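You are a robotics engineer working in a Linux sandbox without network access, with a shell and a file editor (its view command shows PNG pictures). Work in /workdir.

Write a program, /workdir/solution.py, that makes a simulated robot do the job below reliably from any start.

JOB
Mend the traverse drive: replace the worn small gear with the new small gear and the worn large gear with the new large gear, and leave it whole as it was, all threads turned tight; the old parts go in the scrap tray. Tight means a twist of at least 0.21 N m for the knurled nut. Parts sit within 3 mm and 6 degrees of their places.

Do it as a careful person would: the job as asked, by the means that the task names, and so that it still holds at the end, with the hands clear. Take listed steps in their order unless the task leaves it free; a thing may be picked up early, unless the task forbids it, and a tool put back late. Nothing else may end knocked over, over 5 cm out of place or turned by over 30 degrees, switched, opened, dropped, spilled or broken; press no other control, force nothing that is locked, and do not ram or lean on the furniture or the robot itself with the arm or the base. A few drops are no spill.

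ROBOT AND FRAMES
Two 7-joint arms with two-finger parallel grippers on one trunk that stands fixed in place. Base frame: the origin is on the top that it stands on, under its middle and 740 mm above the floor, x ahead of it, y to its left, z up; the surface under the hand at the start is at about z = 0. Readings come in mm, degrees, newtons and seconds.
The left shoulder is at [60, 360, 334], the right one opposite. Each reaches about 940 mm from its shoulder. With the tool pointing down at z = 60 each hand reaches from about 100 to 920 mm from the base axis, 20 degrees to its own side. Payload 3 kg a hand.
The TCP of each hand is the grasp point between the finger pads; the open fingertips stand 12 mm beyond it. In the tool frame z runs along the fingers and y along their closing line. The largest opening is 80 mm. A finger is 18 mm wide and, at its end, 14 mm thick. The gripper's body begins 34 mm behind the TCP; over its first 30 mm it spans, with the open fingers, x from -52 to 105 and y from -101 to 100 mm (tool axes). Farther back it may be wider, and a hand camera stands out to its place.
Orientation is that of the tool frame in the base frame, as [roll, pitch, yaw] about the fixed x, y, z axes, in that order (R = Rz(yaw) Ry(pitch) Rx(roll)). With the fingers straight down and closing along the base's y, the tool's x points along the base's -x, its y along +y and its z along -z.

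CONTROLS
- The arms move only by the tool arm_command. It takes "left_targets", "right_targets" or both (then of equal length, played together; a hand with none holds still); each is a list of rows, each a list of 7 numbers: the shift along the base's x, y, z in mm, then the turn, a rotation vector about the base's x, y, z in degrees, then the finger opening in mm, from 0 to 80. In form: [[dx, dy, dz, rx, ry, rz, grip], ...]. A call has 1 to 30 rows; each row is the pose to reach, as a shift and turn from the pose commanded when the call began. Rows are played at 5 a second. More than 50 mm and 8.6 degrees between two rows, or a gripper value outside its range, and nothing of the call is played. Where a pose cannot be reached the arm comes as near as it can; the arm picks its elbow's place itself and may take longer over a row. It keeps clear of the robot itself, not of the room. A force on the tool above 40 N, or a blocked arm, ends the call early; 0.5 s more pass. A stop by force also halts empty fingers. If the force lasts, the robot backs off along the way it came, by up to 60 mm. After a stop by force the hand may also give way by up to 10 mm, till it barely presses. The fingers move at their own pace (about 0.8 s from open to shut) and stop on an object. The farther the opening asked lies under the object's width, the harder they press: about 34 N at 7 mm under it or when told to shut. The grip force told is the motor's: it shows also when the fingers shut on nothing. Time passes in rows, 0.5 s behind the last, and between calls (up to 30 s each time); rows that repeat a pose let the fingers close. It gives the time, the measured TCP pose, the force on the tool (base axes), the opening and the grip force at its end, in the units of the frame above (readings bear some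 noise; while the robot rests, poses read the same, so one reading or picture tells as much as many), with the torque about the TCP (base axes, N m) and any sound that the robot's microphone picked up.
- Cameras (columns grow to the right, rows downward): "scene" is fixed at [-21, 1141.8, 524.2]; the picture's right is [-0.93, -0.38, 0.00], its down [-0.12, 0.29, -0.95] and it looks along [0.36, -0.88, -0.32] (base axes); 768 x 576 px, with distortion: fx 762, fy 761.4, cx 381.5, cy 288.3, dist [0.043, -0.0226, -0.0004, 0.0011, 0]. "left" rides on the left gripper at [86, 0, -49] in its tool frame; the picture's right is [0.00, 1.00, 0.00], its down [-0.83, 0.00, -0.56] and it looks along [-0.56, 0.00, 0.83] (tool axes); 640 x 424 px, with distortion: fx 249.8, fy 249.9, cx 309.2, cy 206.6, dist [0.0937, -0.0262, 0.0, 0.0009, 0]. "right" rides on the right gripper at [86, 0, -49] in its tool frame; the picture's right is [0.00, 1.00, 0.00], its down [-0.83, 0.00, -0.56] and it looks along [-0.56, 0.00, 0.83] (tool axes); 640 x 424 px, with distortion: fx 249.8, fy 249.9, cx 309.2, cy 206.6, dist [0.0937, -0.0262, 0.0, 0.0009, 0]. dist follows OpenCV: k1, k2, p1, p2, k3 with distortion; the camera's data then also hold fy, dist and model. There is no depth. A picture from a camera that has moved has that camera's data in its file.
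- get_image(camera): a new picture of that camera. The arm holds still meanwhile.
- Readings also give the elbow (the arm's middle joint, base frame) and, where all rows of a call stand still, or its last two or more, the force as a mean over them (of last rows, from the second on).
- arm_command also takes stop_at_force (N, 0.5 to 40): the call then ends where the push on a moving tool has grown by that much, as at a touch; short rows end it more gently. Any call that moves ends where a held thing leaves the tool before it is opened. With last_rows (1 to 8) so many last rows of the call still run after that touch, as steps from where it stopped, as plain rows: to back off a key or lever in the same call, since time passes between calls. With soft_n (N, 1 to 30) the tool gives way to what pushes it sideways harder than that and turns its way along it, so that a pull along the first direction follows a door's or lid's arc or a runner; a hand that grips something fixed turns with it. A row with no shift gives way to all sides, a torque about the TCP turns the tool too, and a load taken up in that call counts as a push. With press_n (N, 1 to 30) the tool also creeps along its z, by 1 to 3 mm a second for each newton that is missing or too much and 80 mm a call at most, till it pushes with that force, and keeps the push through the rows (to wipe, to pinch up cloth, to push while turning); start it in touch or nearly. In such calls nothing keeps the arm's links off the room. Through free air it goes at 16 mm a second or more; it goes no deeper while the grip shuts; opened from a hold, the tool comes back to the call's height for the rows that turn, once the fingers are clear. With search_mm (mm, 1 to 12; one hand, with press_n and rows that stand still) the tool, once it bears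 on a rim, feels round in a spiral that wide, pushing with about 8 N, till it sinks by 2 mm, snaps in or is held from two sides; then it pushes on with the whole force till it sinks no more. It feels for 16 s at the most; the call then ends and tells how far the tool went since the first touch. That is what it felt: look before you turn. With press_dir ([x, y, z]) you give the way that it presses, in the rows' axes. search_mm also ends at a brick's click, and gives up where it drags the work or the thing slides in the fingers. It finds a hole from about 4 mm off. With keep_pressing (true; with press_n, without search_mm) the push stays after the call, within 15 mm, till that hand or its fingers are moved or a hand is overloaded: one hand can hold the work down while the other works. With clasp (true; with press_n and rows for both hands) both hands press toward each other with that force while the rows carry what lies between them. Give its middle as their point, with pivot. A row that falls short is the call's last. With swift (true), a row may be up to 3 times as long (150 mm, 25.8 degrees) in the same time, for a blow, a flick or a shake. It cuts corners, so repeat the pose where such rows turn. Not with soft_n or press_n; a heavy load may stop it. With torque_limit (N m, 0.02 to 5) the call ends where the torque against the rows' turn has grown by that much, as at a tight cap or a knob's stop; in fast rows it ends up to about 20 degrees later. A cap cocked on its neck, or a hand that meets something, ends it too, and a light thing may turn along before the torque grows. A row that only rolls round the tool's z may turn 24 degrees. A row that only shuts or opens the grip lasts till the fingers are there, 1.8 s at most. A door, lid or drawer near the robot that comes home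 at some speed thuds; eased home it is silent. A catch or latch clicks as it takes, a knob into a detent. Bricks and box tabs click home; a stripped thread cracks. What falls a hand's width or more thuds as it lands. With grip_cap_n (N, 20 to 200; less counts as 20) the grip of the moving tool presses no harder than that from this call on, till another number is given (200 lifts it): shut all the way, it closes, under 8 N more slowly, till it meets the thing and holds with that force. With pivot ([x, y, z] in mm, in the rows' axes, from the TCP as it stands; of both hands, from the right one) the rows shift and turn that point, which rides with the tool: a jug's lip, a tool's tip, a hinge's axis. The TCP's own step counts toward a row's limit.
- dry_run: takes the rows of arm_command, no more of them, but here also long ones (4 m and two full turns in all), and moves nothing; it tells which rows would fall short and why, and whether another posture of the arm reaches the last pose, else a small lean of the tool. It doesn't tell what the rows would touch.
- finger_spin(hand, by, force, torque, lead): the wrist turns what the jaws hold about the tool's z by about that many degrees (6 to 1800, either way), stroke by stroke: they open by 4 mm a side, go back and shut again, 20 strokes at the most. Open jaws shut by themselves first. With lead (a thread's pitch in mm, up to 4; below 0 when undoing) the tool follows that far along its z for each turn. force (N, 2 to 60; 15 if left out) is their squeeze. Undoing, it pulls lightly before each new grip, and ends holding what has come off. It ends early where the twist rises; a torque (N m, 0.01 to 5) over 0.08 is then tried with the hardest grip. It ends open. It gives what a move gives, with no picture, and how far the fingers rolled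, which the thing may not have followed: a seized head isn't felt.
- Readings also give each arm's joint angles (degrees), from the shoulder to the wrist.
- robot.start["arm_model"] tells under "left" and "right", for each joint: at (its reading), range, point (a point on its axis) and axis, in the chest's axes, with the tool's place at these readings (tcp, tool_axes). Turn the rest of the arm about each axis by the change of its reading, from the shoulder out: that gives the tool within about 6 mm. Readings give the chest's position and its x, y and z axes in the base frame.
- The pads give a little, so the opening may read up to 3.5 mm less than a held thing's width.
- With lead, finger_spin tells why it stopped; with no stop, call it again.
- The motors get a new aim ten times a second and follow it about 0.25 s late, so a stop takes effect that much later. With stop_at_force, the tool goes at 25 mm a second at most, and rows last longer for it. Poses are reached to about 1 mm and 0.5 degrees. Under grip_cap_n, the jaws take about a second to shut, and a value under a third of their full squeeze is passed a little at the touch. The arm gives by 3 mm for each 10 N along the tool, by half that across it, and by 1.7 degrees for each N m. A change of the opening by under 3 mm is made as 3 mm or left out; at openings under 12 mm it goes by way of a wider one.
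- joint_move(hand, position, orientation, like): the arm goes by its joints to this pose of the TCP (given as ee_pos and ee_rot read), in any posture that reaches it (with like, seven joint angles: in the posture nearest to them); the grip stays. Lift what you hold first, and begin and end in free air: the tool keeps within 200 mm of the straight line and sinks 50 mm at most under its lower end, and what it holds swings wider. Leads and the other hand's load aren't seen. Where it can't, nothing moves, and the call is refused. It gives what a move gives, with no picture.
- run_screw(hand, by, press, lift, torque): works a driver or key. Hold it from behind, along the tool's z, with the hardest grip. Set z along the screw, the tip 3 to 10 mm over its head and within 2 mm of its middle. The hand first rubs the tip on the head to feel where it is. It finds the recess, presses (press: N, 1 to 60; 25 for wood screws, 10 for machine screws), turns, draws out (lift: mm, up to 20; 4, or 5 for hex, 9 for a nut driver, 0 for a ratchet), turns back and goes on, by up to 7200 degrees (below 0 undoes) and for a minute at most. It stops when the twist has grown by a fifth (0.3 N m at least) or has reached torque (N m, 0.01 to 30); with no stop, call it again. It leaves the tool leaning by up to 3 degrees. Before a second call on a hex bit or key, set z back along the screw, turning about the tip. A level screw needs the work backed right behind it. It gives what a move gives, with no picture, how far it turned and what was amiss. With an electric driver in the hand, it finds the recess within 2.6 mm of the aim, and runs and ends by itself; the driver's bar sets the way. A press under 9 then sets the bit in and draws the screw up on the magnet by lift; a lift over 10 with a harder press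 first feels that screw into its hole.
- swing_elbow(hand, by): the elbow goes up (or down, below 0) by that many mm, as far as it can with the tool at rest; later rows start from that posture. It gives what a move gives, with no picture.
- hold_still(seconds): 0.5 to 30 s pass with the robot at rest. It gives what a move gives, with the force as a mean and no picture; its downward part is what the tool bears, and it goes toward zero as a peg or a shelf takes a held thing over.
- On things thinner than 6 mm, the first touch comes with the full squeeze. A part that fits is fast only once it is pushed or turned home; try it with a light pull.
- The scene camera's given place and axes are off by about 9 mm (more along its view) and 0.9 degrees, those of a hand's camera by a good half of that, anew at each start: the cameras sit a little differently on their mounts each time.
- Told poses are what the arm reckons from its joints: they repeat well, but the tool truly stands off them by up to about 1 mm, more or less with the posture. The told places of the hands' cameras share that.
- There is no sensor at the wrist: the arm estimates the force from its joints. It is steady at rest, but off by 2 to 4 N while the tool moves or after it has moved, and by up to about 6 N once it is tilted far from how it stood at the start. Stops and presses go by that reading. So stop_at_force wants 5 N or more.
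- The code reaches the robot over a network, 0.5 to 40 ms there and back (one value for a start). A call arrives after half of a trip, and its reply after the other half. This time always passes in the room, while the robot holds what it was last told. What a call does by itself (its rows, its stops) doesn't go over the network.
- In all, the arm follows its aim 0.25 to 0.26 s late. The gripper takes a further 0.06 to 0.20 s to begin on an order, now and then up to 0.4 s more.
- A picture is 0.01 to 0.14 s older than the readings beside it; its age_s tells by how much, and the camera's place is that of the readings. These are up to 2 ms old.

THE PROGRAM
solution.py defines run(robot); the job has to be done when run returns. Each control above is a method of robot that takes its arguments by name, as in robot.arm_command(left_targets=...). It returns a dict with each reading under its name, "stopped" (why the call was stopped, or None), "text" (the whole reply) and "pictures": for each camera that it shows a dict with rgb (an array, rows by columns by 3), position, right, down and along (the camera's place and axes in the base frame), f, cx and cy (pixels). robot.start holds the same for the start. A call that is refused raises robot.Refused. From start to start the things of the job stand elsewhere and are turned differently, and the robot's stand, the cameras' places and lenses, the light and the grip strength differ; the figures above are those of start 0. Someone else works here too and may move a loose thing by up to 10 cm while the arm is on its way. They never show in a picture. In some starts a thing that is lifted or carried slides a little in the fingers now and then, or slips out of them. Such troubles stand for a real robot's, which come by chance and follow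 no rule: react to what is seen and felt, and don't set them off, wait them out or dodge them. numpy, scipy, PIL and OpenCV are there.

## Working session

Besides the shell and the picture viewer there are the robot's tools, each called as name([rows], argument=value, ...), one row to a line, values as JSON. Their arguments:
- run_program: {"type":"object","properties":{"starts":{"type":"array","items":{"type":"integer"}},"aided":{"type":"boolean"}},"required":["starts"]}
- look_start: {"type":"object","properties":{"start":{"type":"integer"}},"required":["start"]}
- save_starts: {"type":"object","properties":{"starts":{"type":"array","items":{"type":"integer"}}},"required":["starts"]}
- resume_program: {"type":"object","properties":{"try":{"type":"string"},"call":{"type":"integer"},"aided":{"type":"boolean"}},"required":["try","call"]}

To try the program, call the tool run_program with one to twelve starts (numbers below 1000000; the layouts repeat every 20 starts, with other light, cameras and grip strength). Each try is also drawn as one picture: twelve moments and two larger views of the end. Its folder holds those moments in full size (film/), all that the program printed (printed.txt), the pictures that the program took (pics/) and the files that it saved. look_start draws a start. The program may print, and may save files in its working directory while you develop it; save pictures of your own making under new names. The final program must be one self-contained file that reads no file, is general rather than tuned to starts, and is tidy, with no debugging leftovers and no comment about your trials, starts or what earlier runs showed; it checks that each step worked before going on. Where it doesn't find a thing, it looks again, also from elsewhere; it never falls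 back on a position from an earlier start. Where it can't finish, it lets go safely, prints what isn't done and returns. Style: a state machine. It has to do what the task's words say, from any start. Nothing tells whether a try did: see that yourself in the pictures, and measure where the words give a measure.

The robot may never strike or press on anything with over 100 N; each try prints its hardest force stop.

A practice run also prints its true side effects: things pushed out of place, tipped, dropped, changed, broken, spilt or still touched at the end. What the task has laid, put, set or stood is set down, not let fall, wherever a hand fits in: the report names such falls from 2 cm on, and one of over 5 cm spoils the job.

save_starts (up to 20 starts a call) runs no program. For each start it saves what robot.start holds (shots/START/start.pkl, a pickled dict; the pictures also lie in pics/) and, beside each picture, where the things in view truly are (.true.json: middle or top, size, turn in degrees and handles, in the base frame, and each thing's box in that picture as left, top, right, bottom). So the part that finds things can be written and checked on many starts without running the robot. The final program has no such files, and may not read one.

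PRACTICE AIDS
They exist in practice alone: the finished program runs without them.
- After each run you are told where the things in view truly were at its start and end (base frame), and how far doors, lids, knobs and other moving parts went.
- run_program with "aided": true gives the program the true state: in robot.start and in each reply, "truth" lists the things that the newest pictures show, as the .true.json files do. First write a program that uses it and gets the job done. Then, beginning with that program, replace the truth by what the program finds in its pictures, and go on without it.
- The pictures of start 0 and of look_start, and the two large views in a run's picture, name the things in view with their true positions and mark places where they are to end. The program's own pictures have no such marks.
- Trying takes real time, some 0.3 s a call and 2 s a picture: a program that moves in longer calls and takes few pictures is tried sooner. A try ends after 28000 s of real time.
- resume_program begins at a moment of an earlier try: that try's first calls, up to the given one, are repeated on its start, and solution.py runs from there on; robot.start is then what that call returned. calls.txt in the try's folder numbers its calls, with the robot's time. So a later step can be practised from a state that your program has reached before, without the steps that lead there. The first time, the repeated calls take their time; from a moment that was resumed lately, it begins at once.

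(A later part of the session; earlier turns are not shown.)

run_program(starts=[200,201,202,203,204,205,206,207,208,209,210,211])

```text
start 200: the program ran to its end; ended at 1291 s after 446 calls; force stops 0; side effects: none; picture: runs/045_start200/film.png
truly, at the start (base frame, mm): brass pinion middle [270.0, 116.0, 30.0], turned -90.0 degrees; small gear middle [376.0, 230.0, 12.0], turned 133.0 degrees; large gear middle [364.0, 324.0, 24.0], turned 175.0 degrees; shaft bridge middle [270.0, 70.0, 57.0], turned -90.0 degrees; knurled nut middle [270.0, 164.0, 59.0], turned -90.0 degrees; knurled nut middle [270.0, -24.0, 59.0], turned -90.0 degrees; worn small gear middle [270.0, 82.0, 30.0], turned -90.0 degrees; worn large gear middle [270.0, 35.0, 30.0], turned -90.0 degrees; leaflet middle [619.0, -70.0, 133.0], turned -105.0 degrees; spares board middle [280.0, 330.0, 12.0], turned -103.0 degrees
truly, at the end (base frame, mm): brass pinion middle [270.0, 116.0, 30.0], turned -90.0 degrees; small gear middle [270.0, 82.0, 30.0], turned 123.0 degrees; large gear middle [270.0, 36.0, 30.0], turned 94.0 degrees; shaft bridge middle [270.0, 71.0, 57.0], turned -90.0 degrees; knurled nut middle [270.0, 164.0, 60.0], turned 5.0 degrees; knurled nut middle [270.0, -24.0, 59.0], turned 63.0 degrees; worn small gear middle [373.0, -254.0, 16.0], turned -14.0 degrees; worn large gear middle [292.0, -238.0, 16.0], turned -88.0 degrees; scrap tray top [320.0, -270.0, 4.0], turned -90.0 degrees; scrap tray middle [320.0, -270.0, 18.0], turned -90.0 degrees; leaflet middle [619.0, -70.0, 133.0], turned -105.0 degrees; dished disc middle [320.0, -997.0, 25.0], turned -90.0 degrees
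The drive is mended.

start 201: the program ran to its end; ended at 1396 s after 521 calls; force stops 0; side effects: none; picture: runs/045_start201/film.png
truly, at the start (base frame, mm): brass pinion middle [220.0, 116.0, 30.0], turned -90.0 degrees; small gear middle [342.0, 283.0, 12.0], turned -32.0 degrees; large gear middle [126.0, 193.0, 12.0], turned 8.0 degrees; shaft bridge middle [220.0, 70.0, 57.0], turned -90.0 degrees; knurled nut middle [220.0, 164.0, 59.0], turned -90.0 degrees; knurled nut middle [220.0, -24.0, 59.0], turned -90.0 degrees; worn small gear middle [220.0, 82.0, 30.0], turned -90.0 degrees; worn large gear middle [220.0, 35.0, 30.0], turned -90.0 degrees; scrap tray top [270.0, -270.0, 4.0], turned -90.0 degrees; leaflet middle [547.0, 34.0, 133.0], turned -99.0 degrees; spares board middle [349.0, 370.0, 12.0], turned -68.0 degrees
truly, at the end (base frame, mm): brass pinion middle [220.0, 116.0, 30.0], turned -91.0 degrees; small gear middle [220.0, 82.0, 30.0], turned -34.0 degrees; large gear middle [220.0, 35.0, 30.0], turned 62.0 degrees; shaft bridge middle [219.0, 70.0, 57.0], turned -90.0 degrees; knurled nut middle [220.0, 164.0, 60.0], turned 23.0 degrees; knurled nut middle [220.0, -24.0, 59.0], turned 9.0 degrees; worn small gear middle [297.0, -237.0, 16.0], turned -66.0 degrees; worn large gear middle [322.0, -286.0, 16.0], turned -53.0 degrees; scrap tray top [270.0, -270.0, 4.0], turned -90.0 degrees; leaflet middle [547.0, 34.0, 133.0], turned -99.0 degrees; scrap tray middle [270.0, -270.0, 18.0], turned -90.0 degrees; dished disc middle [270.0, -997.0, 25.0], turned -90.0 degrees
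Held up: the new large gear is held awkwardly and has to be taken anew.
The drive is mended.

start 202: the program ran to its end; ended at 1277 s after 435 calls; force stops 0; side effects: none; picture: runs/045_start202/film.png
truly, at the start (base frame, mm): brass pinion middle [270.0, 16.0, 30.0], turned -90.0 degrees; small gear middle [357.0, -59.0, 12.0], turned -141.0 degrees; large gear middle [284.0, 199.0, 18.0], turned -172.0 degrees; shaft bridge middle [270.0, -30.0, 57.0], turned -90.0 degrees; knurled nut middle [270.0, 64.0, 59.0], turned -90.0 degrees; knurled nut middle [270.0, -124.0, 59.0], turned -90.0 degrees; worn small gear middle [270.0, -18.0, 30.0], turned -90.0 degrees; worn large gear middle [270.0, -65.0, 30.0], turned -90.0 degrees; leaflet middle [552.0, -92.0, 133.0], turned -93.0 degrees; spares board middle [274.0, 285.0, 12.0], turned -115.0 degrees; scrap tray middle [320.0, -370.0, 18.0], turned -90.0 degrees
truly, at the end (base frame, mm): brass pinion middle [270.0, 16.0, 30.0], turned -101.0 degrees; small gear middle [270.0, -18.0, 30.0], turned -81.0 degrees; large gear middle [270.0, -64.0, 30.0], turned -112.0 degrees; shaft bridge middle [270.0, -31.0, 57.0], turned -90.0 degrees; knurled nut middle [270.0, 64.0, 60.0], turned -24.0 degrees; knurled nut middle [270.0, -124.0, 59.0], turned -106.0 degrees; worn small gear middle [372.0, -354.0, 16.0], turned -8.0 degrees; worn large gear middle [360.0, -403.0, 16.0], turned -95.0 degrees; scrap tray top [320.0, -370.0, 4.0], turned -90.0 degrees; leaflet middle [552.0, -92.0, 133.0], turned -93.0 degrees; scrap tray middle [320.0, -370.0, 18.0], turned -90.0 degrees
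The drive is mended.

start 203: the program ran to its end; ended at 1543 s after 559 calls; force stops 0; side effects: none; picture: runs/045_start203/film.png
truly, at the start (base frame, mm): brass pinion middle [220.0, 66.0, 30.0], turned -90.0 degrees; small gear middle [125.0, 217.0, 12.0], turned -50.0 degrees; shaft bridge middle [220.0, 20.0, 57.0], turned -90.0 degrees; knurled nut middle [220.0, 114.0, 59.0], turned -90.0 degrees; knurled nut middle [220.0, -74.0, 59.0], turned -90.0 degrees; worn small gear middle [220.0, 32.0, 30.0], turned -90.0 degrees; worn large gear middle [220.0, -15.0, 30.0], turned -90.0 degrees; spares board middle [384.0, 283.0, 12.0], turned -53.0 degrees; leaflet middle [489.0, -79.0, 133.0], turned -87.0 degrees; scrap tray middle [270.0, -320.0, 18.0], turned -90.0 degrees
truly, at the end (base frame, mm): brass pinion middle [220.0, 66.0, 30.0], turned -90.0 degrees; small gear middle [220.0, 32.0, 30.0], turned -34.0 degrees; large gear middle [220.0, -15.0, 30.0], turned 141.0 degrees; shaft bridge middle [220.0, 20.0, 57.0], turned -90.0 degrees; knurled nut middle [220.0, 114.0, 60.0], turned -158.0 degrees; knurled nut middle [220.0, -74.0, 59.0], turned -126.0 degrees; worn small gear middle [309.0, -288.0, 16.0], turned -97.0 degrees; worn large gear middle [322.0, -336.0, 16.0], turned 156.0 degrees; scrap tray top [270.0, -320.0, 4.0], turned -90.0 degrees; leaflet middle [489.0, -79.0, 133.0], turned -87.0 degrees; scrap tray middle [270.0, -320.0, 18.0], turned -90.0 degrees
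Held up: the new small gear is no longer where it was.
Held up: the new small gear is held awkwardly and has to be taken anew.
The drive is mended.

start 204: the program ran to its end; ended at 1326 s after 474 calls; force stops 0; side effects: none; picture: runs/045_start204/film.png
truly, at the start (base frame, mm): brass pinion middle [320.0, 66.0, 30.0], turned -90.0 degrees; small gear middle [249.0, 124.0, 12.0], turned -116.0 degrees; large gear middle [364.0, 432.0, 12.0], turned -37.0 degrees; shaft bridge middle [320.0, 20.0, 57.0], turned -90.0 degrees; knurled nut middle [320.0, 114.0, 59.0], turned -90.0 degrees; knurled nut middle [320.0, -74.0, 59.0], turned -90.0 degrees; worn small gear middle [320.0, 32.0, 30.0], turned -90.0 degrees; worn large gear middle [320.0, -15.0, 30.0], turned -90.0 degrees; leaflet middle [690.0, -2.0, 133.0], turned -94.0 degrees; scrap tray middle [370.0, -320.0, 18.0], turned -90.0 degrees; spares board middle [280.0, 355.0, 12.0], turned -92.0 degrees
truly, at the end (base frame, mm): brass pinion middle [320.0, 66.0, 30.0], turned -90.0 degrees; small gear middle [320.0, 32.0, 30.0], turned 1.0 degrees; large gear middle [320.0, -15.0, 30.0], turned -52.0 degrees; shaft bridge middle [320.0, 20.0, 57.0], turned -90.0 degrees; knurled nut middle [320.0, 114.0, 60.0], turned 121.0 degrees; knurled nut middle [320.0, -74.0, 59.0], turned 80.0 degrees; worn small gear middle [423.0, -304.0, 16.0], turned -46.0 degrees; worn large gear middle [396.0, -352.0, 16.0], turned -91.0 degrees; scrap tray top [370.0, -320.0, 4.0], turned -90.0 degrees; scrap tray middle [370.0, -320.0, 18.0], turned -90.0 degrees; leaflet middle [690.0, -2.0, 133.0], turned -94.0 degrees
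Held up: the bridge slipped out of the fingers.
The drive is mended.

start 205: the program ran to its end; ended at 1394 s after 460 calls; force stops 0; side effects: none; picture: runs/045_start205/film.png
truly, at the start (base frame, mm): small gear middle [261.0, 174.0, 12.0], turned -137.0 degrees; large gear middle [272.0, 287.0, 24.0], turned 81.0 degrees; shaft bridge middle [220.0, 20.0, 57.0], turned -90.0 degrees; knurled nut middle [220.0, 114.0, 59.0], turned -90.0 degrees; knurled nut middle [220.0, -74.0, 59.0], turned -90.0 degrees; worn small gear middle [220.0, 32.0, 30.0], turned -90.0 degrees; worn large gear middle [220.0, -15.0, 30.0], turned -90.0 degrees; scrap tray top [270.0, -320.0, 4.0], turned -90.0 degrees; leaflet middle [504.0, 36.0, 133.0], turned -82.0 degrees
truly, at the end (base frame, mm): brass pinion middle [220.0, 66.0, 30.0], turned -90.0 degrees; small gear middle [220.0, 32.0, 30.0], turned -146.0 degrees; large gear middle [220.0, -14.0, 30.0], turned -44.0 degrees; shaft bridge middle [221.0, 20.0, 57.0], turned -90.0 degrees; knurled nut middle [220.0, 114.0, 60.0], turned 159.0 degrees; knurled nut middle [220.0, -74.0, 59.0], turned -130.0 degrees; worn small gear middle [308.0, -288.0, 16.0], turned -100.0 degrees; worn large gear middle [322.0, -336.0, 16.0], turned -178.0 degrees; scrap tray top [270.0, -320.0, 4.0], turned -90.0 degrees; leaflet middle [504.0, 36.0, 133.0], turned -82.0 degrees; scrap tray middle [270.0, -320.0, 18.0], turned -90.0 degrees
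The drive is mended.

start 206: the program ran to its end; ended at 1326 s after 484 calls; force stops 0; side effects: none; picture: runs/045_start206/film.png
truly, at the start (base frame, mm): brass pinion middle [320.0, 16.0, 30.0], turned -90.0 degrees; small gear middle [234.0, 256.0, 12.0], turned -49.0 degrees; large gear middle [462.0, 76.0, 12.0], turned 171.0 degrees; shaft bridge middle [320.0, -30.0, 57.0], turned -90.0 degrees; knurled nut middle [320.0, 64.0, 59.0], turned -90.0 degrees; knurled nut middle [320.0, -124.0, 59.0], turned -90.0 degrees; worn small gear middle [320.0, -18.0, 30.0], turned -90.0 degrees; worn large gear middle [320.0, -64.0, 30.0], turned -90.0 degrees; leaflet middle [637.0, -76.0, 133.0], turned -93.0 degrees; scrap tray middle [370.0, -370.0, 18.0], turned -90.0 degrees; spares board middle [370.0, 250.0, 12.0], turned -90.0 degrees
truly, at the end (base frame, mm): brass pinion middle [320.0, 16.0, 30.0], turned -90.0 degrees; small gear middle [320.0, -18.0, 30.0], turned -38.0 degrees; large gear middle [320.0, -64.0, 30.0], turned -142.0 degrees; shaft bridge middle [319.0, -31.0, 57.0], turned -90.0 degrees; knurled nut middle [320.0, 64.0, 60.0], turned 108.0 degrees; knurled nut middle [320.0, -124.0, 59.0], turned 87.0 degrees; worn small gear middle [421.0, -354.0, 16.0], turned -131.0 degrees; worn large gear middle [397.0, -401.0, 16.0], turned -98.0 degrees; scrap tray top [370.0, -370.0, 4.0], turned -90.0 degrees; leaflet middle [637.0, -76.0, 133.0], turned -93.0 degrees; scrap tray middle [370.0, -370.0, 18.0], turned -90.0 degrees
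Held up: the new small gear is held awkwardly and has to be taken anew.
Held up: the nut at the pinion's end is no longer where it was.
The drive is mended.

start 207: the program ran to its end; ended at 1299 s after 453 calls; force stops 0; side effects: none; picture: runs/045_start207/film.png
truly, at the start (base frame, mm): brass pinion middle [320.0, 116.0, 30.0], turned -90.0 degrees; small gear middle [238.0, 268.0, 21.0], turned 166.0 degrees; large gear middle [369.0, 294.0, 23.0], turned 1.0 degrees; shaft bridge middle [320.0, 70.0, 57.0], turned -90.0 degrees; knurled nut middle [320.0, 164.0, 59.0], turned -90.0 degrees; knurled nut middle [320.0, -24.0, 59.0], turned -90.0 degrees; worn small gear middle [320.0, 82.0, 30.0], turned -90.0 degrees; worn large gear middle [320.0, 36.0, 30.0], turned -90.0 degrees; scrap tray top [370.0, -270.0, 4.0], turned -90.0 degrees; leaflet middle [603.0, 4.0, 133.0], turned -83.0 degrees; spares board middle [274.0, 315.0, 12.0], turned -124.0 degrees; scrap tray middle [370.0, -270.0, 18.0], turned -90.0 degrees
truly, at the end (base frame, mm): brass pinion middle [320.0, 116.0, 30.0], turned -73.0 degrees; small gear middle [320.0, 82.0, 30.0], turned 78.0 degrees; large gear middle [320.0, 36.0, 30.0], turned -52.0 degrees; shaft bridge middle [320.0, 70.0, 57.0], turned -90.0 degrees; knurled nut middle [320.0, 164.0, 60.0], turned -42.0 degrees; knurled nut middle [320.0, -24.0, 59.0], turned 143.0 degrees; worn small gear middle [423.0, -239.0, 16.0], turned -83.0 degrees; worn large gear middle [410.0, -302.0, 16.0], turned -81.0 degrees; scrap tray top [370.0, -270.0, 4.0], turned -90.0 degrees; leaflet middle [603.0, 4.0, 133.0], turned -83.0 degrees; scrap tray middle [370.0, -270.0, 18.0], turned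 -90.0 degrees
The drive is mended.

start 208: the program ran to its end; ended at 1434 s after 567 calls; force stops 0; side effects: none; picture: runs/045_start208/film.png
truly, at the start (base frame, mm): brass pinion middle [220.0, -34.0, 30.0], turned -90.0 degrees; small gear middle [141.0, 177.0, 12.0], turned -33.0 degrees; large gear middle [266.0, 225.0, 24.0], turned 100.0 degrees; shaft bridge middle [220.0, -80.0, 57.0], turned -90.0 degrees; knurled nut middle [220.0, 14.0, 59.0], turned -90.0 degrees; knurled nut middle [220.0, -174.0, 59.0], turned -90.0 degrees; worn small gear middle [220.0, -68.0, 30.0], turned -90.0 degrees; worn large gear middle [220.0, -115.0, 30.0], turned -90.0 degrees; leaflet middle [515.0, -67.0, 133.0], turned -89.0 degrees; scrap tray middle [270.0, -420.0, 18.0], turned -90.0 degrees; spares board middle [277.0, 198.0, 12.0], turned -85.0 degrees
truly, at the end (base frame, mm): brass pinion middle [220.0, -34.0, 30.0], turned -91.0 degrees; small gear middle [220.0, -68.0, 30.0], turned -53.0 degrees; large gear middle [220.0, -114.0, 30.0], turned 160.0 degrees; shaft bridge middle [220.0, -81.0, 57.0], turned -90.0 degrees; knurled nut middle [220.0, 14.0, 60.0], turned 167.0 degrees; knurled nut middle [220.0, -174.0, 59.0], turned 162.0 degrees; worn small gear middle [322.0, -400.0, 16.0], turned 160.0 degrees; worn large gear middle [308.0, -451.0, 16.0], turned 175.0 degrees; scrap tray top [270.0, -420.0, 4.0], turned -90.0 degrees; leaflet middle [515.0, -67.0, 133.0], turned -89.0 degrees; scrap tray middle [270.0, -420.0, 18.0], turned -90.0 degrees
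Held up: the new small gear slipped out of the fingers.
The drive is mended.

start 209: the program ran to its end; ended at 1396 s after 480 calls; force stops 0; side effects: none; picture: runs/045_start209/film.png
truly, at the start (base frame, mm): brass pinion middle [320.0, 116.0, 30.0], turned -90.0 degrees; large gear middle [405.0, 191.0, 12.0], turned 147.0 degrees; shaft bridge middle [320.0, 70.0, 57.0], turned -90.0 degrees; knurled nut middle [320.0, 164.0, 59.0], turned -90.0 degrees; knurled nut middle [320.0, -24.0, 59.0], turned -90.0 degrees; worn small gear middle [320.0, 82.0, 30.0], turned -90.0 degrees; worn large gear middle [320.0, 35.0, 30.0], turned -90.0 degrees; scrap tray top [370.0, -270.0, 4.0], turned -90.0 degrees; leaflet middle [615.0, 83.0, 133.0], turned -78.0 degrees; scrap tray middle [370.0, -270.0, 18.0], turned -90.0 degrees; spares board middle [261.0, 322.0, 12.0], turned -84.0 degrees
truly, at the end (base frame, mm): brass pinion middle [320.0, 116.0, 30.0], turned -93.0 degrees; small gear middle [320.0, 82.0, 30.0], turned 150.0 degrees; large gear middle [320.0, 35.0, 30.0], turned 55.0 degrees; shaft bridge middle [321.0, 71.0, 57.0], turned -90.0 degrees; knurled nut middle [320.0, 164.0, 60.0], turned 51.0 degrees; knurled nut middle [320.0, -24.0, 59.0], turned 12.0 degrees; worn small gear middle [409.0, -238.0, 16.0], turned -77.0 degrees; worn large gear middle [409.0, -302.0, 16.0], turned -92.0 degrees; scrap tray top [370.0, -270.0, 4.0], turned -90.0 degrees; scrap tray middle [370.0, -270.0, 18.0], turned -90.0 degrees; leaflet middle [615.0, 83.0, 133.0], turned -78.0 degrees
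Held up: the new small gear is held awkwardly and has to be taken anew.
The drive is mended.

start 210: the program ran to its end; ended at 1292 s after 448 calls; force stops 0; side effects: none; picture: runs/045_start210/film.png
truly, at the start (base frame, mm): small gear middle [350.0, 158.0, 12.0], turned -54.0 degrees; large gear middle [123.0, 46.0, 12.0], turned 45.0 degrees; shaft bridge middle [220.0, 20.0, 57.0], turned -90.0 degrees; knurled nut middle [220.0, 114.0, 59.0], turned -90.0 degrees; knurled nut middle [220.0, -74.0, 59.0], turned -90.0 degrees; worn small gear middle [220.0, 32.0, 30.0], turned -90.0 degrees; worn large gear middle [220.0, -15.0, 30.0], turned -90.0 degrees; scrap tray top [270.0, -320.0, 4.0], turned -90.0 degrees; leaflet middle [584.0, -24.0, 133.0], turned -86.0 degrees; spares board middle [270.0, 300.0, 12.0], turned -90.0 degrees; scrap tray middle [270.0, -320.0, 18.0], turned -90.0 degrees
truly, at the end (base frame, mm): brass pinion middle [220.0, 66.0, 30.0], turned -90.0 degrees; small gear middle [220.0, 32.0, 30.0], turned -56.0 degrees; large gear middle [220.0, -14.0, 30.0], turned -31.0 degrees; shaft bridge middle [220.0, 20.0, 57.0], turned -90.0 degrees; knurled nut middle [220.0, 114.0, 60.0], turned 33.0 degrees; knurled nut middle [220.0, -74.0, 59.0], turned -147.0 degrees; worn small gear middle [309.0, -288.0, 16.0], turned -99.0 degrees; worn large gear middle [322.0, -336.0, 16.0], turned -59.0 degrees; scrap tray top [270.0, -320.0, 4.0], turned -90.0 degrees; scrap tray middle [270.0, -320.0, 18.0], turned -90.0 degrees; leaflet middle [584.0, -24.0, 133.0], turned -86.0 degrees
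The drive is mended.

start 211: the program ran to its end; ended at 1366 s after 483 calls; force stops 0; side effects: none; picture: runs/045_start211/film.png
truly, at the start (base frame, mm): small gear middle [220.0, 345.0, 24.0], turned -114.0 degrees; large gear middle [421.0, 210.0, 12.0], turned 81.0 degrees; shaft bridge middle [270.0, 20.0, 57.0], turned -90.0 degrees; knurled nut middle [270.0, 114.0, 59.0], turned -90.0 degrees; knurled nut middle [270.0, -74.0, 59.0], turned -90.0 degrees; worn small gear middle [270.0, 32.0, 30.0], turned -90.0 degrees; worn large gear middle [270.0, -15.0, 30.0], turned -90.0 degrees; scrap tray top [320.0, -320.0, 4.0], turned -90.0 degrees; leaflet middle [597.0, -126.0, 133.0], turned -73.0 degrees; spares board middle [234.0, 334.0, 12.0], turned -73.0 degrees
truly, at the end (base frame, mm): small gear middle [270.0, 32.0, 30.0], turned -115.0 degrees; large gear middle [270.0, -15.0, 30.0], turned 97.0 degrees; shaft bridge middle [270.0, 21.0, 57.0], turned -90.0 degrees; knurled nut middle [270.0, 114.0, 60.0], turned -103.0 degrees; knurled nut middle [270.0, -74.0, 59.0], turned 20.0 degrees; worn small gear middle [335.0, -288.0, 16.0], turned -67.0 degrees; worn large gear middle [360.0, -337.0, 16.0], turned -98.0 degrees; scrap tray top [320.0, -320.0, 4.0], turned -90.0 degrees; leaflet middle [597.0, -126.0, 133.0], turned -73.0 degrees; scrap tray middle [320.0, -320.0, 18.0], turned -90.0 degrees
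Held up: the new small gear is held awkwardly and has to be taken anew.
The drive is mended.
```

```bash
cd /workdir && ls runs | tail -30 && diff solution.py old/final_045.py && echo same && wc -l solution.py && ls runs/045_start204
```

```text
042_start154
042_start155
042_start156
042_start157
042_start4
043_start145
044_start145
044_start158
044_start159
044_start160
044_start162
044_start164
044_start165
044_start166
044_start167
044_start172
044_start173
044_start185
045_start200
045_start201
045_start202
045_start203
045_start204
045_start205
045_start206
045_start207
045_start208
045_start209
045_start210
045_start211
same
1939 solution.py
calls.txt
film
film.png
pics
printed.txt
solution.py
```

View /workdir/runs/045_start204/film.png

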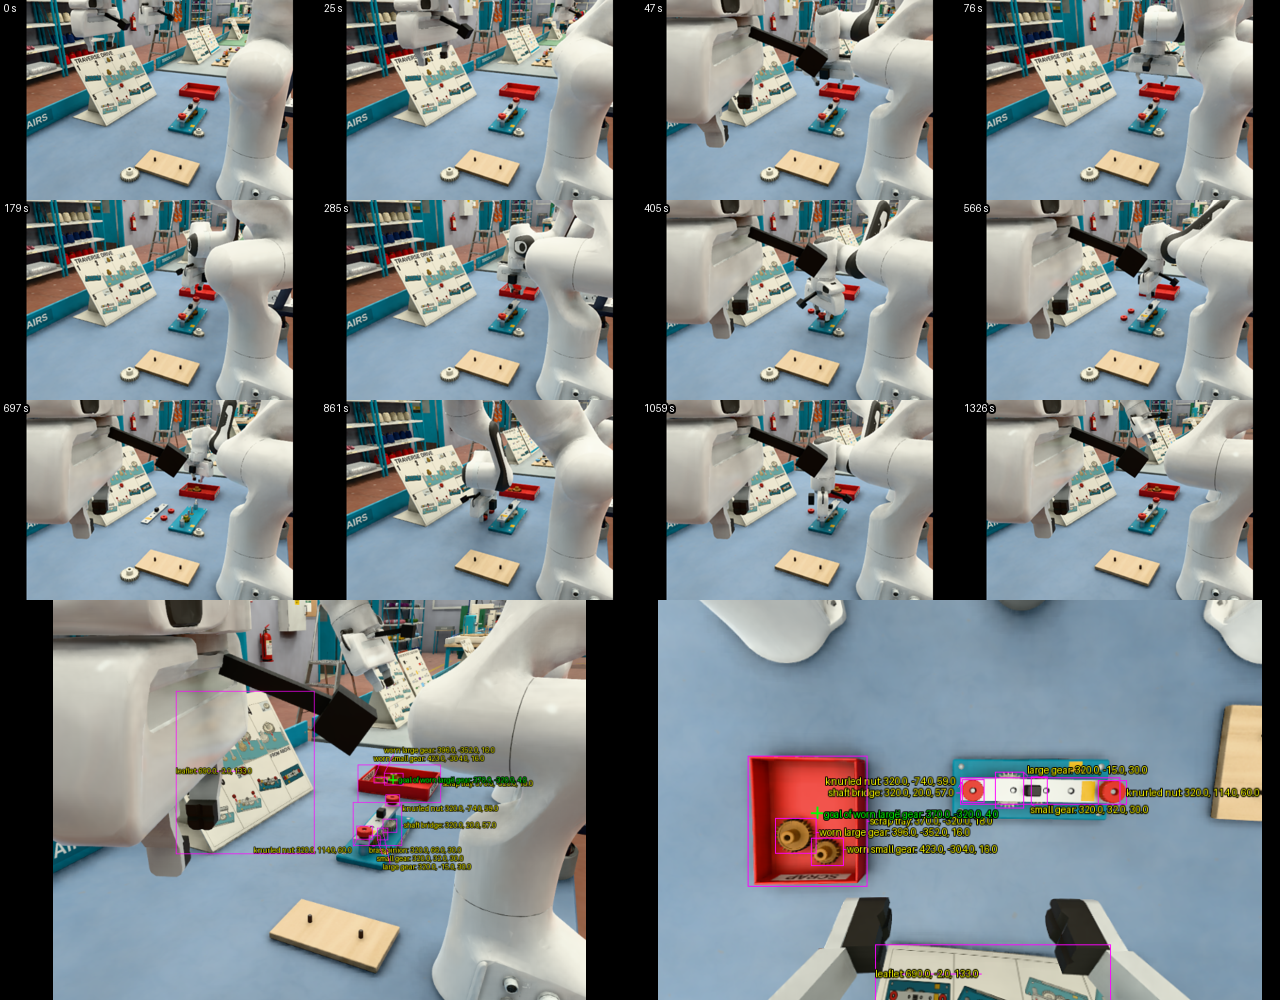

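run_program(starts=[212,213,214,215,216,217,218,219], aided=false)

```text
start 212: the program ran to its end; ended at 1592 s after 706 calls; force stops 0; side effects: none; picture: runs/046_start212/film.png
truly, at the start (base frame, mm): brass pinion middle [270.0, 116.0, 30.0], turned -90.0 degrees; small gear middle [355.0, 77.0, 12.0], turned 88.0 degrees; large gear middle [236.0, 302.0, 24.0], turned -77.0 degrees; shaft bridge middle [270.0, 70.0, 57.0], turned -90.0 degrees; knurled nut middle [270.0, 164.0, 59.0], turned -90.0 degrees; knurled nut middle [270.0, -24.0, 59.0], turned -90.0 degrees; worn small gear middle [270.0, 82.0, 30.0], turned -90.0 degrees; worn large gear middle [270.0, 35.0, 30.0], turned -90.0 degrees; leaflet middle [676.0, 165.0, 133.0], turned -89.0 degrees; spares board middle [321.0, 309.0, 12.0], turned -95.0 degrees
truly, at the end (base frame, mm): brass pinion middle [270.0, 116.0, 30.0], turned -85.0 degrees; small gear middle [270.0, 82.0, 30.0], turned 13.0 degrees; large gear middle [270.0, 36.0, 30.0], turned 175.0 degrees; shaft bridge middle [270.0, 71.0, 57.0], turned -90.0 degrees; knurled nut middle [270.0, 164.0, 60.0], turned 46.0 degrees; knurled nut middle [270.0, -24.0, 59.0], turned 99.0 degrees; worn small gear middle [373.0, -254.0, 16.0], turned -46.0 degrees; worn large gear middle [295.0, -239.0, 16.0], turned -86.0 degrees; scrap tray top [320.0, -270.0, 4.0], turned -90.0 degrees; scrap tray middle [320.0, -270.0, 18.0], turned -90.0 degrees; dished disc middle [320.0, -997.0, 25.0], turned -90.0 degrees
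Held up: the bridge slipped out of the fingers.
Held up: the new large gear is held awkwardly and has to be taken anew.
Held up: the new large gear slipped out of the fingers.
Held up: the new large gear is not on its seat.
Held up: the new large gear has tipped over.
Held up: the new large gear has tipped over.
Held up: the new large gear has tipped over.
Held up: the bridge slipped out of the fingers.
The drive is mended.

start 213: the program ran to its end; ended at 1369 s after 447 calls; force stops 1, the hardest at 40 N; side effects: none; picture: runs/046_start213/film.png
truly, at the start (base frame, mm): brass pinion middle [270.0, 16.0, 30.0], turned -90.0 degrees; small gear middle [347.0, 96.0, 12.0], turned -43.0 degrees; large gear middle [436.0, 132.0, 12.0], turned -132.0 degrees; shaft bridge middle [270.0, -30.0, 57.0], turned -90.0 degrees; knurled nut middle [270.0, 64.0, 59.0], turned -90.0 degrees; knurled nut middle [270.0, -124.0, 59.0], turned -90.0 degrees; worn small gear middle [270.0, -18.0, 30.0], turned -90.0 degrees; worn large gear middle [270.0, -64.0, 30.0], turned -90.0 degrees; scrap tray top [320.0, -370.0, 4.0], turned -90.0 degrees; leaflet middle [538.0, -186.0, 133.0], turned -87.0 degrees; scrap tray middle [320.0, -370.0, 18.0], turned -90.0 degrees; spares board middle [320.0, 250.0, 12.0], turned -90.0 degrees
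truly, at the end (base frame, mm): brass pinion middle [270.0, 16.0, 30.0], turned -87.0 degrees; small gear middle [270.0, -18.0, 30.0], turned -168.0 degrees; large gear middle [270.0, -64.0, 30.0], turned -42.0 degrees; shaft bridge middle [270.0, -29.0, 57.0], turned -90.0 degrees; knurled nut middle [270.0, 64.0, 60.0], turned -42.0 degrees; knurled nut middle [270.0, -124.0, 59.0], turned -11.0 degrees; worn small gear middle [374.0, -353.0, 16.0], turned -126.0 degrees; worn large gear middle [359.0, -403.0, 16.0], turned -119.0 degrees; scrap tray top [320.0, -370.0, 4.0], turned -90.0 degrees; leaflet middle [538.0, -186.0, 133.0], turned -87.0 degrees; scrap tray middle [320.0, -370.0, 18.0], turned -90.0 degrees
The drive is mended.

start 214: the program ran to its end; ended at 1266 s after 439 calls; force stops 0; side effects: none; picture: runs/046_start214/film.png
truly, at the start (base frame, mm): brass pinion middle [320.0, 66.0, 30.0], turned -90.0 degrees; small gear middle [477.0, 194.0, 12.0], turned 111.0 degrees; large gear middle [378.0, 184.0, 12.0], turned 40.0 degrees; shaft bridge middle [320.0, 20.0, 57.0], turned -90.0 degrees; knurled nut middle [320.0, 114.0, 59.0], turned -90.0 degrees; knurled nut middle [320.0, -74.0, 59.0], turned -90.0 degrees; worn small gear middle [320.0, 32.0, 30.0], turned -90.0 degrees; worn large gear middle [320.0, -15.0, 30.0], turned -90.0 degrees; scrap tray top [370.0, -320.0, 4.0], turned -90.0 degrees; spares board middle [370.0, 300.0, 12.0], turned -90.0 degrees; leaflet middle [624.0, 25.0, 133.0], turned -91.0 degrees; scrap tray middle [370.0, -320.0, 18.0], turned -90.0 degrees
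truly, at the end (base frame, mm): brass pinion middle [320.0, 66.0, 30.0], turned -90.0 degrees; small gear middle [320.0, 32.0, 30.0], turned -144.0 degrees; large gear middle [320.0, -15.0, 30.0], turned -5.0 degrees; shaft bridge middle [320.0, 19.0, 57.0], turned -91.0 degrees; knurled nut middle [320.0, 114.0, 60.0], turned -35.0 degrees; knurled nut middle [320.0, -74.0, 59.0], turned 5.0 degrees; worn small gear middle [409.0, -289.0, 16.0], turned -72.0 degrees; worn large gear middle [409.0, -352.0, 16.0], turned -88.0 degrees; scrap tray top [370.0, -320.0, 4.0], turned -90.0 degrees; leaflet middle [624.0, 25.0, 133.0], turned -91.0 degrees; scrap tray middle [370.0, -320.0, 18.0], turned -90.0 degrees
The drive is mended.

start 215: the program ran to its end; ended at 1462 s after 547 calls; force stops 0; side effects: none; picture: runs/046_start215/film.png
truly, at the start (base frame, mm): brass pinion middle [270.0, 66.0, 30.0], turned -90.0 degrees; small gear middle [256.0, 316.0, 24.0], turned 121.0 degrees; large gear middle [178.0, 121.0, 12.0], turned 42.0 degrees; shaft bridge middle [270.0, 20.0, 57.0], turned -90.0 degrees; knurled nut middle [270.0, 114.0, 59.0], turned -90.0 degrees; knurled nut middle [270.0, -74.0, 59.0], turned -90.0 degrees; worn small gear middle [270.0, 32.0, 30.0], turned -90.0 degrees; worn large gear middle [270.0, -15.0, 30.0], turned -90.0 degrees; leaflet middle [662.0, 71.0, 133.0], turned -92.0 degrees; scrap tray middle [320.0, -320.0, 18.0], turned -90.0 degrees; spares board middle [304.0, 287.0, 12.0], turned -69.0 degrees
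truly, at the end (base frame, mm): brass pinion middle [270.0, 66.0, 30.0], turned -102.0 degrees; small gear middle [270.0, 32.0, 30.0], turned 84.0 degrees; large gear middle [270.0, -14.0, 30.0], turned -46.0 degrees; shaft bridge middle [271.0, 20.0, 57.0], turned -90.0 degrees; knurled nut middle [270.0, 114.0, 60.0], turned 3.0 degrees; knurled nut middle [270.0, -74.0, 59.0], turned 14.0 degrees; worn small gear middle [320.0, -287.0, 16.0], turned -97.0 degrees; worn large gear middle [373.0, -303.0, 16.0], turned -64.0 degrees; scrap tray top [320.0, -320.0, 4.0], turned -90.0 degrees; scrap tray middle [320.0, -320.0, 18.0], turned -90.0 degrees; leaflet middle [662.0, 71.0, 133.0], turned -92.0 degrees
Held up: the place for the worn large gear is not as it was.
Held up: the new small gear is held awkwardly and has to be taken anew.
The drive is mended.

start 216: the program ran to its end; ended at 1319 s after 474 calls; force stops 0; side effects: none; picture: runs/046_start216/film.png
truly, at the start (base frame, mm): brass pinion middle [320.0, 116.0, 30.0], turned -90.0 degrees; small gear middle [460.0, 116.0, 12.0], turned -146.0 degrees; large gear middle [397.0, 454.0, 18.0], turned -105.0 degrees; shaft bridge middle [320.0, 70.0, 57.0], turned -90.0 degrees; knurled nut middle [320.0, 164.0, 59.0], turned -90.0 degrees; knurled nut middle [320.0, -24.0, 59.0], turned -90.0 degrees; worn small gear middle [320.0, 82.0, 30.0], turned -90.0 degrees; worn large gear middle [320.0, 36.0, 30.0], turned -90.0 degrees; scrap tray top [370.0, -270.0, 4.0], turned -90.0 degrees; leaflet middle [667.0, 32.0, 133.0], turned -70.0 degrees; spares board middle [405.0, 380.0, 12.0], turned -82.0 degrees; scrap tray middle [370.0, -270.0, 18.0], turned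 -90.0 degrees
truly, at the end (base frame, mm): brass pinion middle [320.0, 116.0, 30.0], turned -90.0 degrees; small gear middle [320.0, 82.0, 30.0], turned 127.0 degrees; large gear middle [320.0, 36.0, 30.0], turned -133.0 degrees; shaft bridge middle [320.0, 70.0, 57.0], turned -90.0 degrees; knurled nut middle [320.0, 164.0, 60.0], turned -35.0 degrees; knurled nut middle [320.0, -24.0, 59.0], turned 63.0 degrees; worn small gear middle [409.0, -239.0, 16.0], turned -76.0 degrees; worn large gear middle [410.0, -302.0, 16.0], turned -88.0 degrees; scrap tray top [370.0, -270.0, 4.0], turned -90.0 degrees; scrap tray middle [370.0, -270.0, 18.0], turned -90.0 degrees; leaflet middle [667.0, 32.0, 133.0], turned -70.0 degrees
Held up: the new small gear slipped out of the fingers.
The drive is mended.

start 217: the program ran to its end; ended at 1263 s after 445 calls; force stops 0; side effects: none; picture: runs/046_start217/film.png
truly, at the start (base frame, mm): brass pinion middle [270.0, -34.0, 30.0], turned -90.0 degrees; small gear middle [186.0, 19.0, 12.0], turned 157.0 degrees; large gear middle [176.0, 181.0, 12.0], turned -92.0 degrees; shaft bridge middle [270.0, -80.0, 57.0], turned -90.0 degrees; knurled nut middle [270.0, 14.0, 59.0], turned -90.0 degrees; knurled nut middle [270.0, -174.0, 59.0], turned -90.0 degrees; worn small gear middle [270.0, -68.0, 30.0], turned -90.0 degrees; worn large gear middle [270.0, -115.0, 30.0], turned -90.0 degrees; scrap tray top [320.0, -420.0, 4.0], turned -90.0 degrees; leaflet middle [640.0, 37.0, 133.0], turned -83.0 degrees; scrap tray middle [320.0, -420.0, 18.0], turned -90.0 degrees; spares board middle [320.0, 200.0, 12.0], turned -90.0 degrees
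truly, at the end (base frame, mm): brass pinion middle [270.0, -34.0, 30.0], turned -84.0 degrees; small gear middle [270.0, -68.0, 30.0], turned -116.0 degrees; large gear middle [270.0, -115.0, 30.0], turned -82.0 degrees; shaft bridge middle [270.0, -80.0, 57.0], turned -90.0 degrees; knurled nut middle [270.0, 14.0, 60.0], turned -31.0 degrees; knurled nut middle [270.0, -174.0, 59.0], turned 172.0 degrees; worn small gear middle [372.0, -436.0, 16.0], turned -167.0 degrees; worn large gear middle [360.0, -388.0, 16.0], turned -77.0 degrees; scrap tray top [320.0, -420.0, 4.0], turned -90.0 degrees; scrap tray middle [320.0, -420.0, 18.0], turned -90.0 degrees
The drive is mended.

start 218: the program ran to its end; ended at 1314 s after 484 calls; force stops 0; side effects: none; picture: runs/046_start218/film.png
truly, at the start (base frame, mm): small gear middle [421.0, 388.0, 24.0], turned -157.0 degrees; large gear middle [229.0, 299.0, 12.0], turned 72.0 degrees; shaft bridge middle [320.0, 70.0, 57.0], turned -90.0 degrees; knurled nut middle [320.0, 164.0, 59.0], turned -90.0 degrees; knurled nut middle [320.0, -24.0, 59.0], turned -90.0 degrees; worn small gear middle [320.0, 82.0, 30.0], turned -90.0 degrees; worn large gear middle [320.0, 35.0, 30.0], turned -90.0 degrees; scrap tray top [370.0, -270.0, 4.0], turned -90.0 degrees; leaflet middle [661.0, 40.0, 133.0], turned -69.0 degrees; scrap tray middle [370.0, -270.0, 18.0], turned -90.0 degrees; spares board middle [396.0, 366.0, 12.0], turned -110.0 degrees
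truly, at the end (base frame, mm): small gear middle [320.0, 82.0, 30.0], turned 141.0 degrees; large gear middle [320.0, 36.0, 30.0], turned 81.0 degrees; shaft bridge middle [321.0, 70.0, 57.0], turned -90.0 degrees; knurled nut middle [320.0, 164.0, 60.0], turned 6.0 degrees; knurled nut middle [320.0, -24.0, 59.0], turned 88.0 degrees; worn small gear middle [410.0, -239.0, 16.0], turned -74.0 degrees; worn large gear middle [409.0, -302.0, 16.0], turned -89.0 degrees; scrap tray top [370.0, -270.0, 4.0], turned -90.0 degrees; scrap tray middle [370.0, -270.0, 18.0], turned -90.0 degrees; leaflet middle [661.0, 40.0, 133.0], turned -69.0 degrees
Held up: the new small gear is no longer where it was.
Held up: the new large gear is held awkwardly and has to be taken anew.
The drive is mended.

start 219: the program ran to its end; ended at 1251 s after 427 calls; force stops 0; side effects: none; picture: runs/046_start219/film.png
truly, at the start (base frame, mm): brass pinion middle [320.0, 16.0, 30.0], turned -90.0 degrees; small gear middle [248.0, 86.0, 12.0], turned -125.0 degrees; large gear middle [347.0, 333.0, 24.0], turned -71.0 degrees; shaft bridge middle [320.0, -30.0, 57.0], turned -90.0 degrees; knurled nut middle [320.0, 64.0, 59.0], turned -90.0 degrees; knurled nut middle [320.0, -124.0, 59.0], turned -90.0 degrees; worn small gear middle [320.0, -18.0, 30.0], turned -90.0 degrees; worn large gear middle [320.0, -64.0, 30.0], turned -90.0 degrees; scrap tray top [370.0, -370.0, 4.0], turned -90.0 degrees; leaflet middle [694.0, -101.0, 133.0], turned -89.0 degrees; spares board middle [331.0, 298.0, 12.0], turned -89.0 degrees; scrap tray middle [370.0, -370.0, 18.0], turned -90.0 degrees
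truly, at the end (base frame, mm): brass pinion middle [320.0, 16.0, 30.0], turned -90.0 degrees; small gear middle [320.0, -18.0, 30.0], turned -19.0 degrees; large gear middle [320.0, -64.0, 30.0], turned -48.0 degrees; shaft bridge middle [320.0, -29.0, 57.0], turned -90.0 degrees; knurled nut middle [320.0, 64.0, 60.0], turned -45.0 degrees; knurled nut middle [320.0, -124.0, 59.0], turned 171.0 degrees; worn small gear middle [422.0, -355.0, 16.0], turned -49.0 degrees; worn large gear middle [396.0, -402.0, 16.0], turned -89.0 degrees; scrap tray top [370.0, -370.0, 4.0], turned -90.0 degrees; scrap tray middle [370.0, -370.0, 18.0], turned -90.0 degrees; leaflet middle [694.0, -101.0, 133.0], turned -89.0 degrees
The drive is mended.
```

View /workdir/runs/046_start212/film.png

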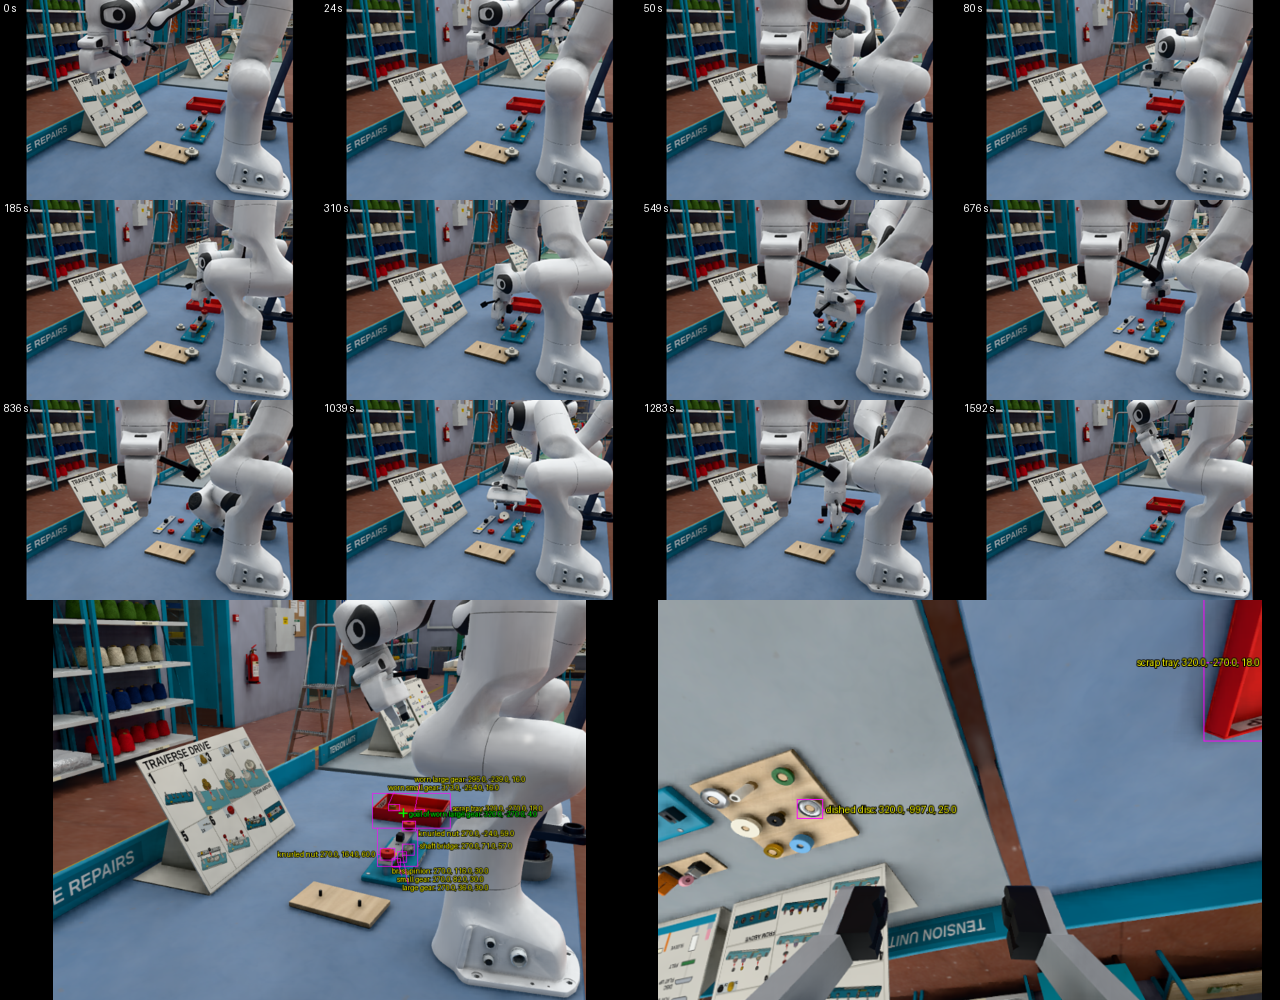

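View /workdir/runs/046_start213/film.png

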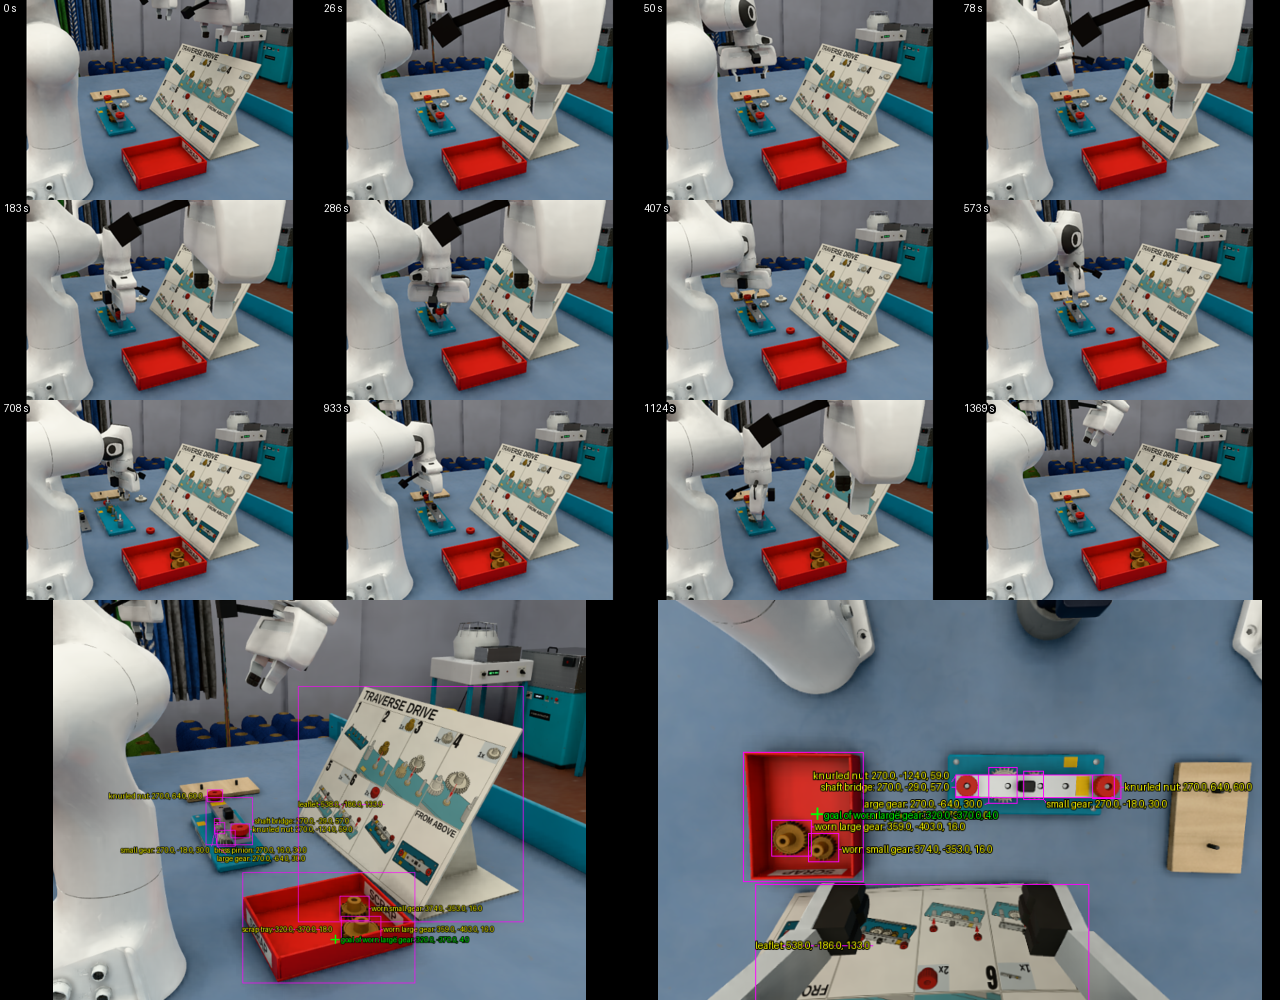

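```bash
cd /workdir && diff solution.py old/final_045.py && echo same; head -5 runs/046_start213/calls.txt | cut -c1-300; echo; grep -n -i -E "stop|force" runs/046_start213/calls.txt | cut -c1-260 | head -60; echo; for s in 200 201 202 203 204 205 206 207 208 209 210 211; do echo "== $s"; cat runs/045_start$s/printed.txt; done
```

```text
same
1 1.1 s hold_still
2 2.0 s arm_command
3 2.0 s dry_run
4 4.0 s arm_command
5 6.8 s arm_command


== 200
The drive is mended.
== 201
Held up: the new large gear is held awkwardly and has to be taken anew.
The drive is mended.
== 202
The drive is mended.
== 203
Held up: the new small gear is no longer where it was.
Held up: the new small gear is held awkwardly and has to be taken anew.
The drive is mended.
== 204
Held up: the bridge slipped out of the fingers.
The drive is mended.
== 205
The drive is mended.
== 206
Held up: the new small gear is held awkwardly and has to be taken anew.
Held up: the nut at the pinion's end is no longer where it was.
The drive is mended.
== 207
The drive is mended.
== 208
Held up: the new small gear slipped out of the fingers.
The drive is mended.
== 209
Held up: the new small gear is held awkwardly and has to be taken anew.
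The drive is mended.
== 210
The drive is mended.
== 211
Held up: the new small gear is held awkwardly and has to be taken anew.
The drive is mended.
```

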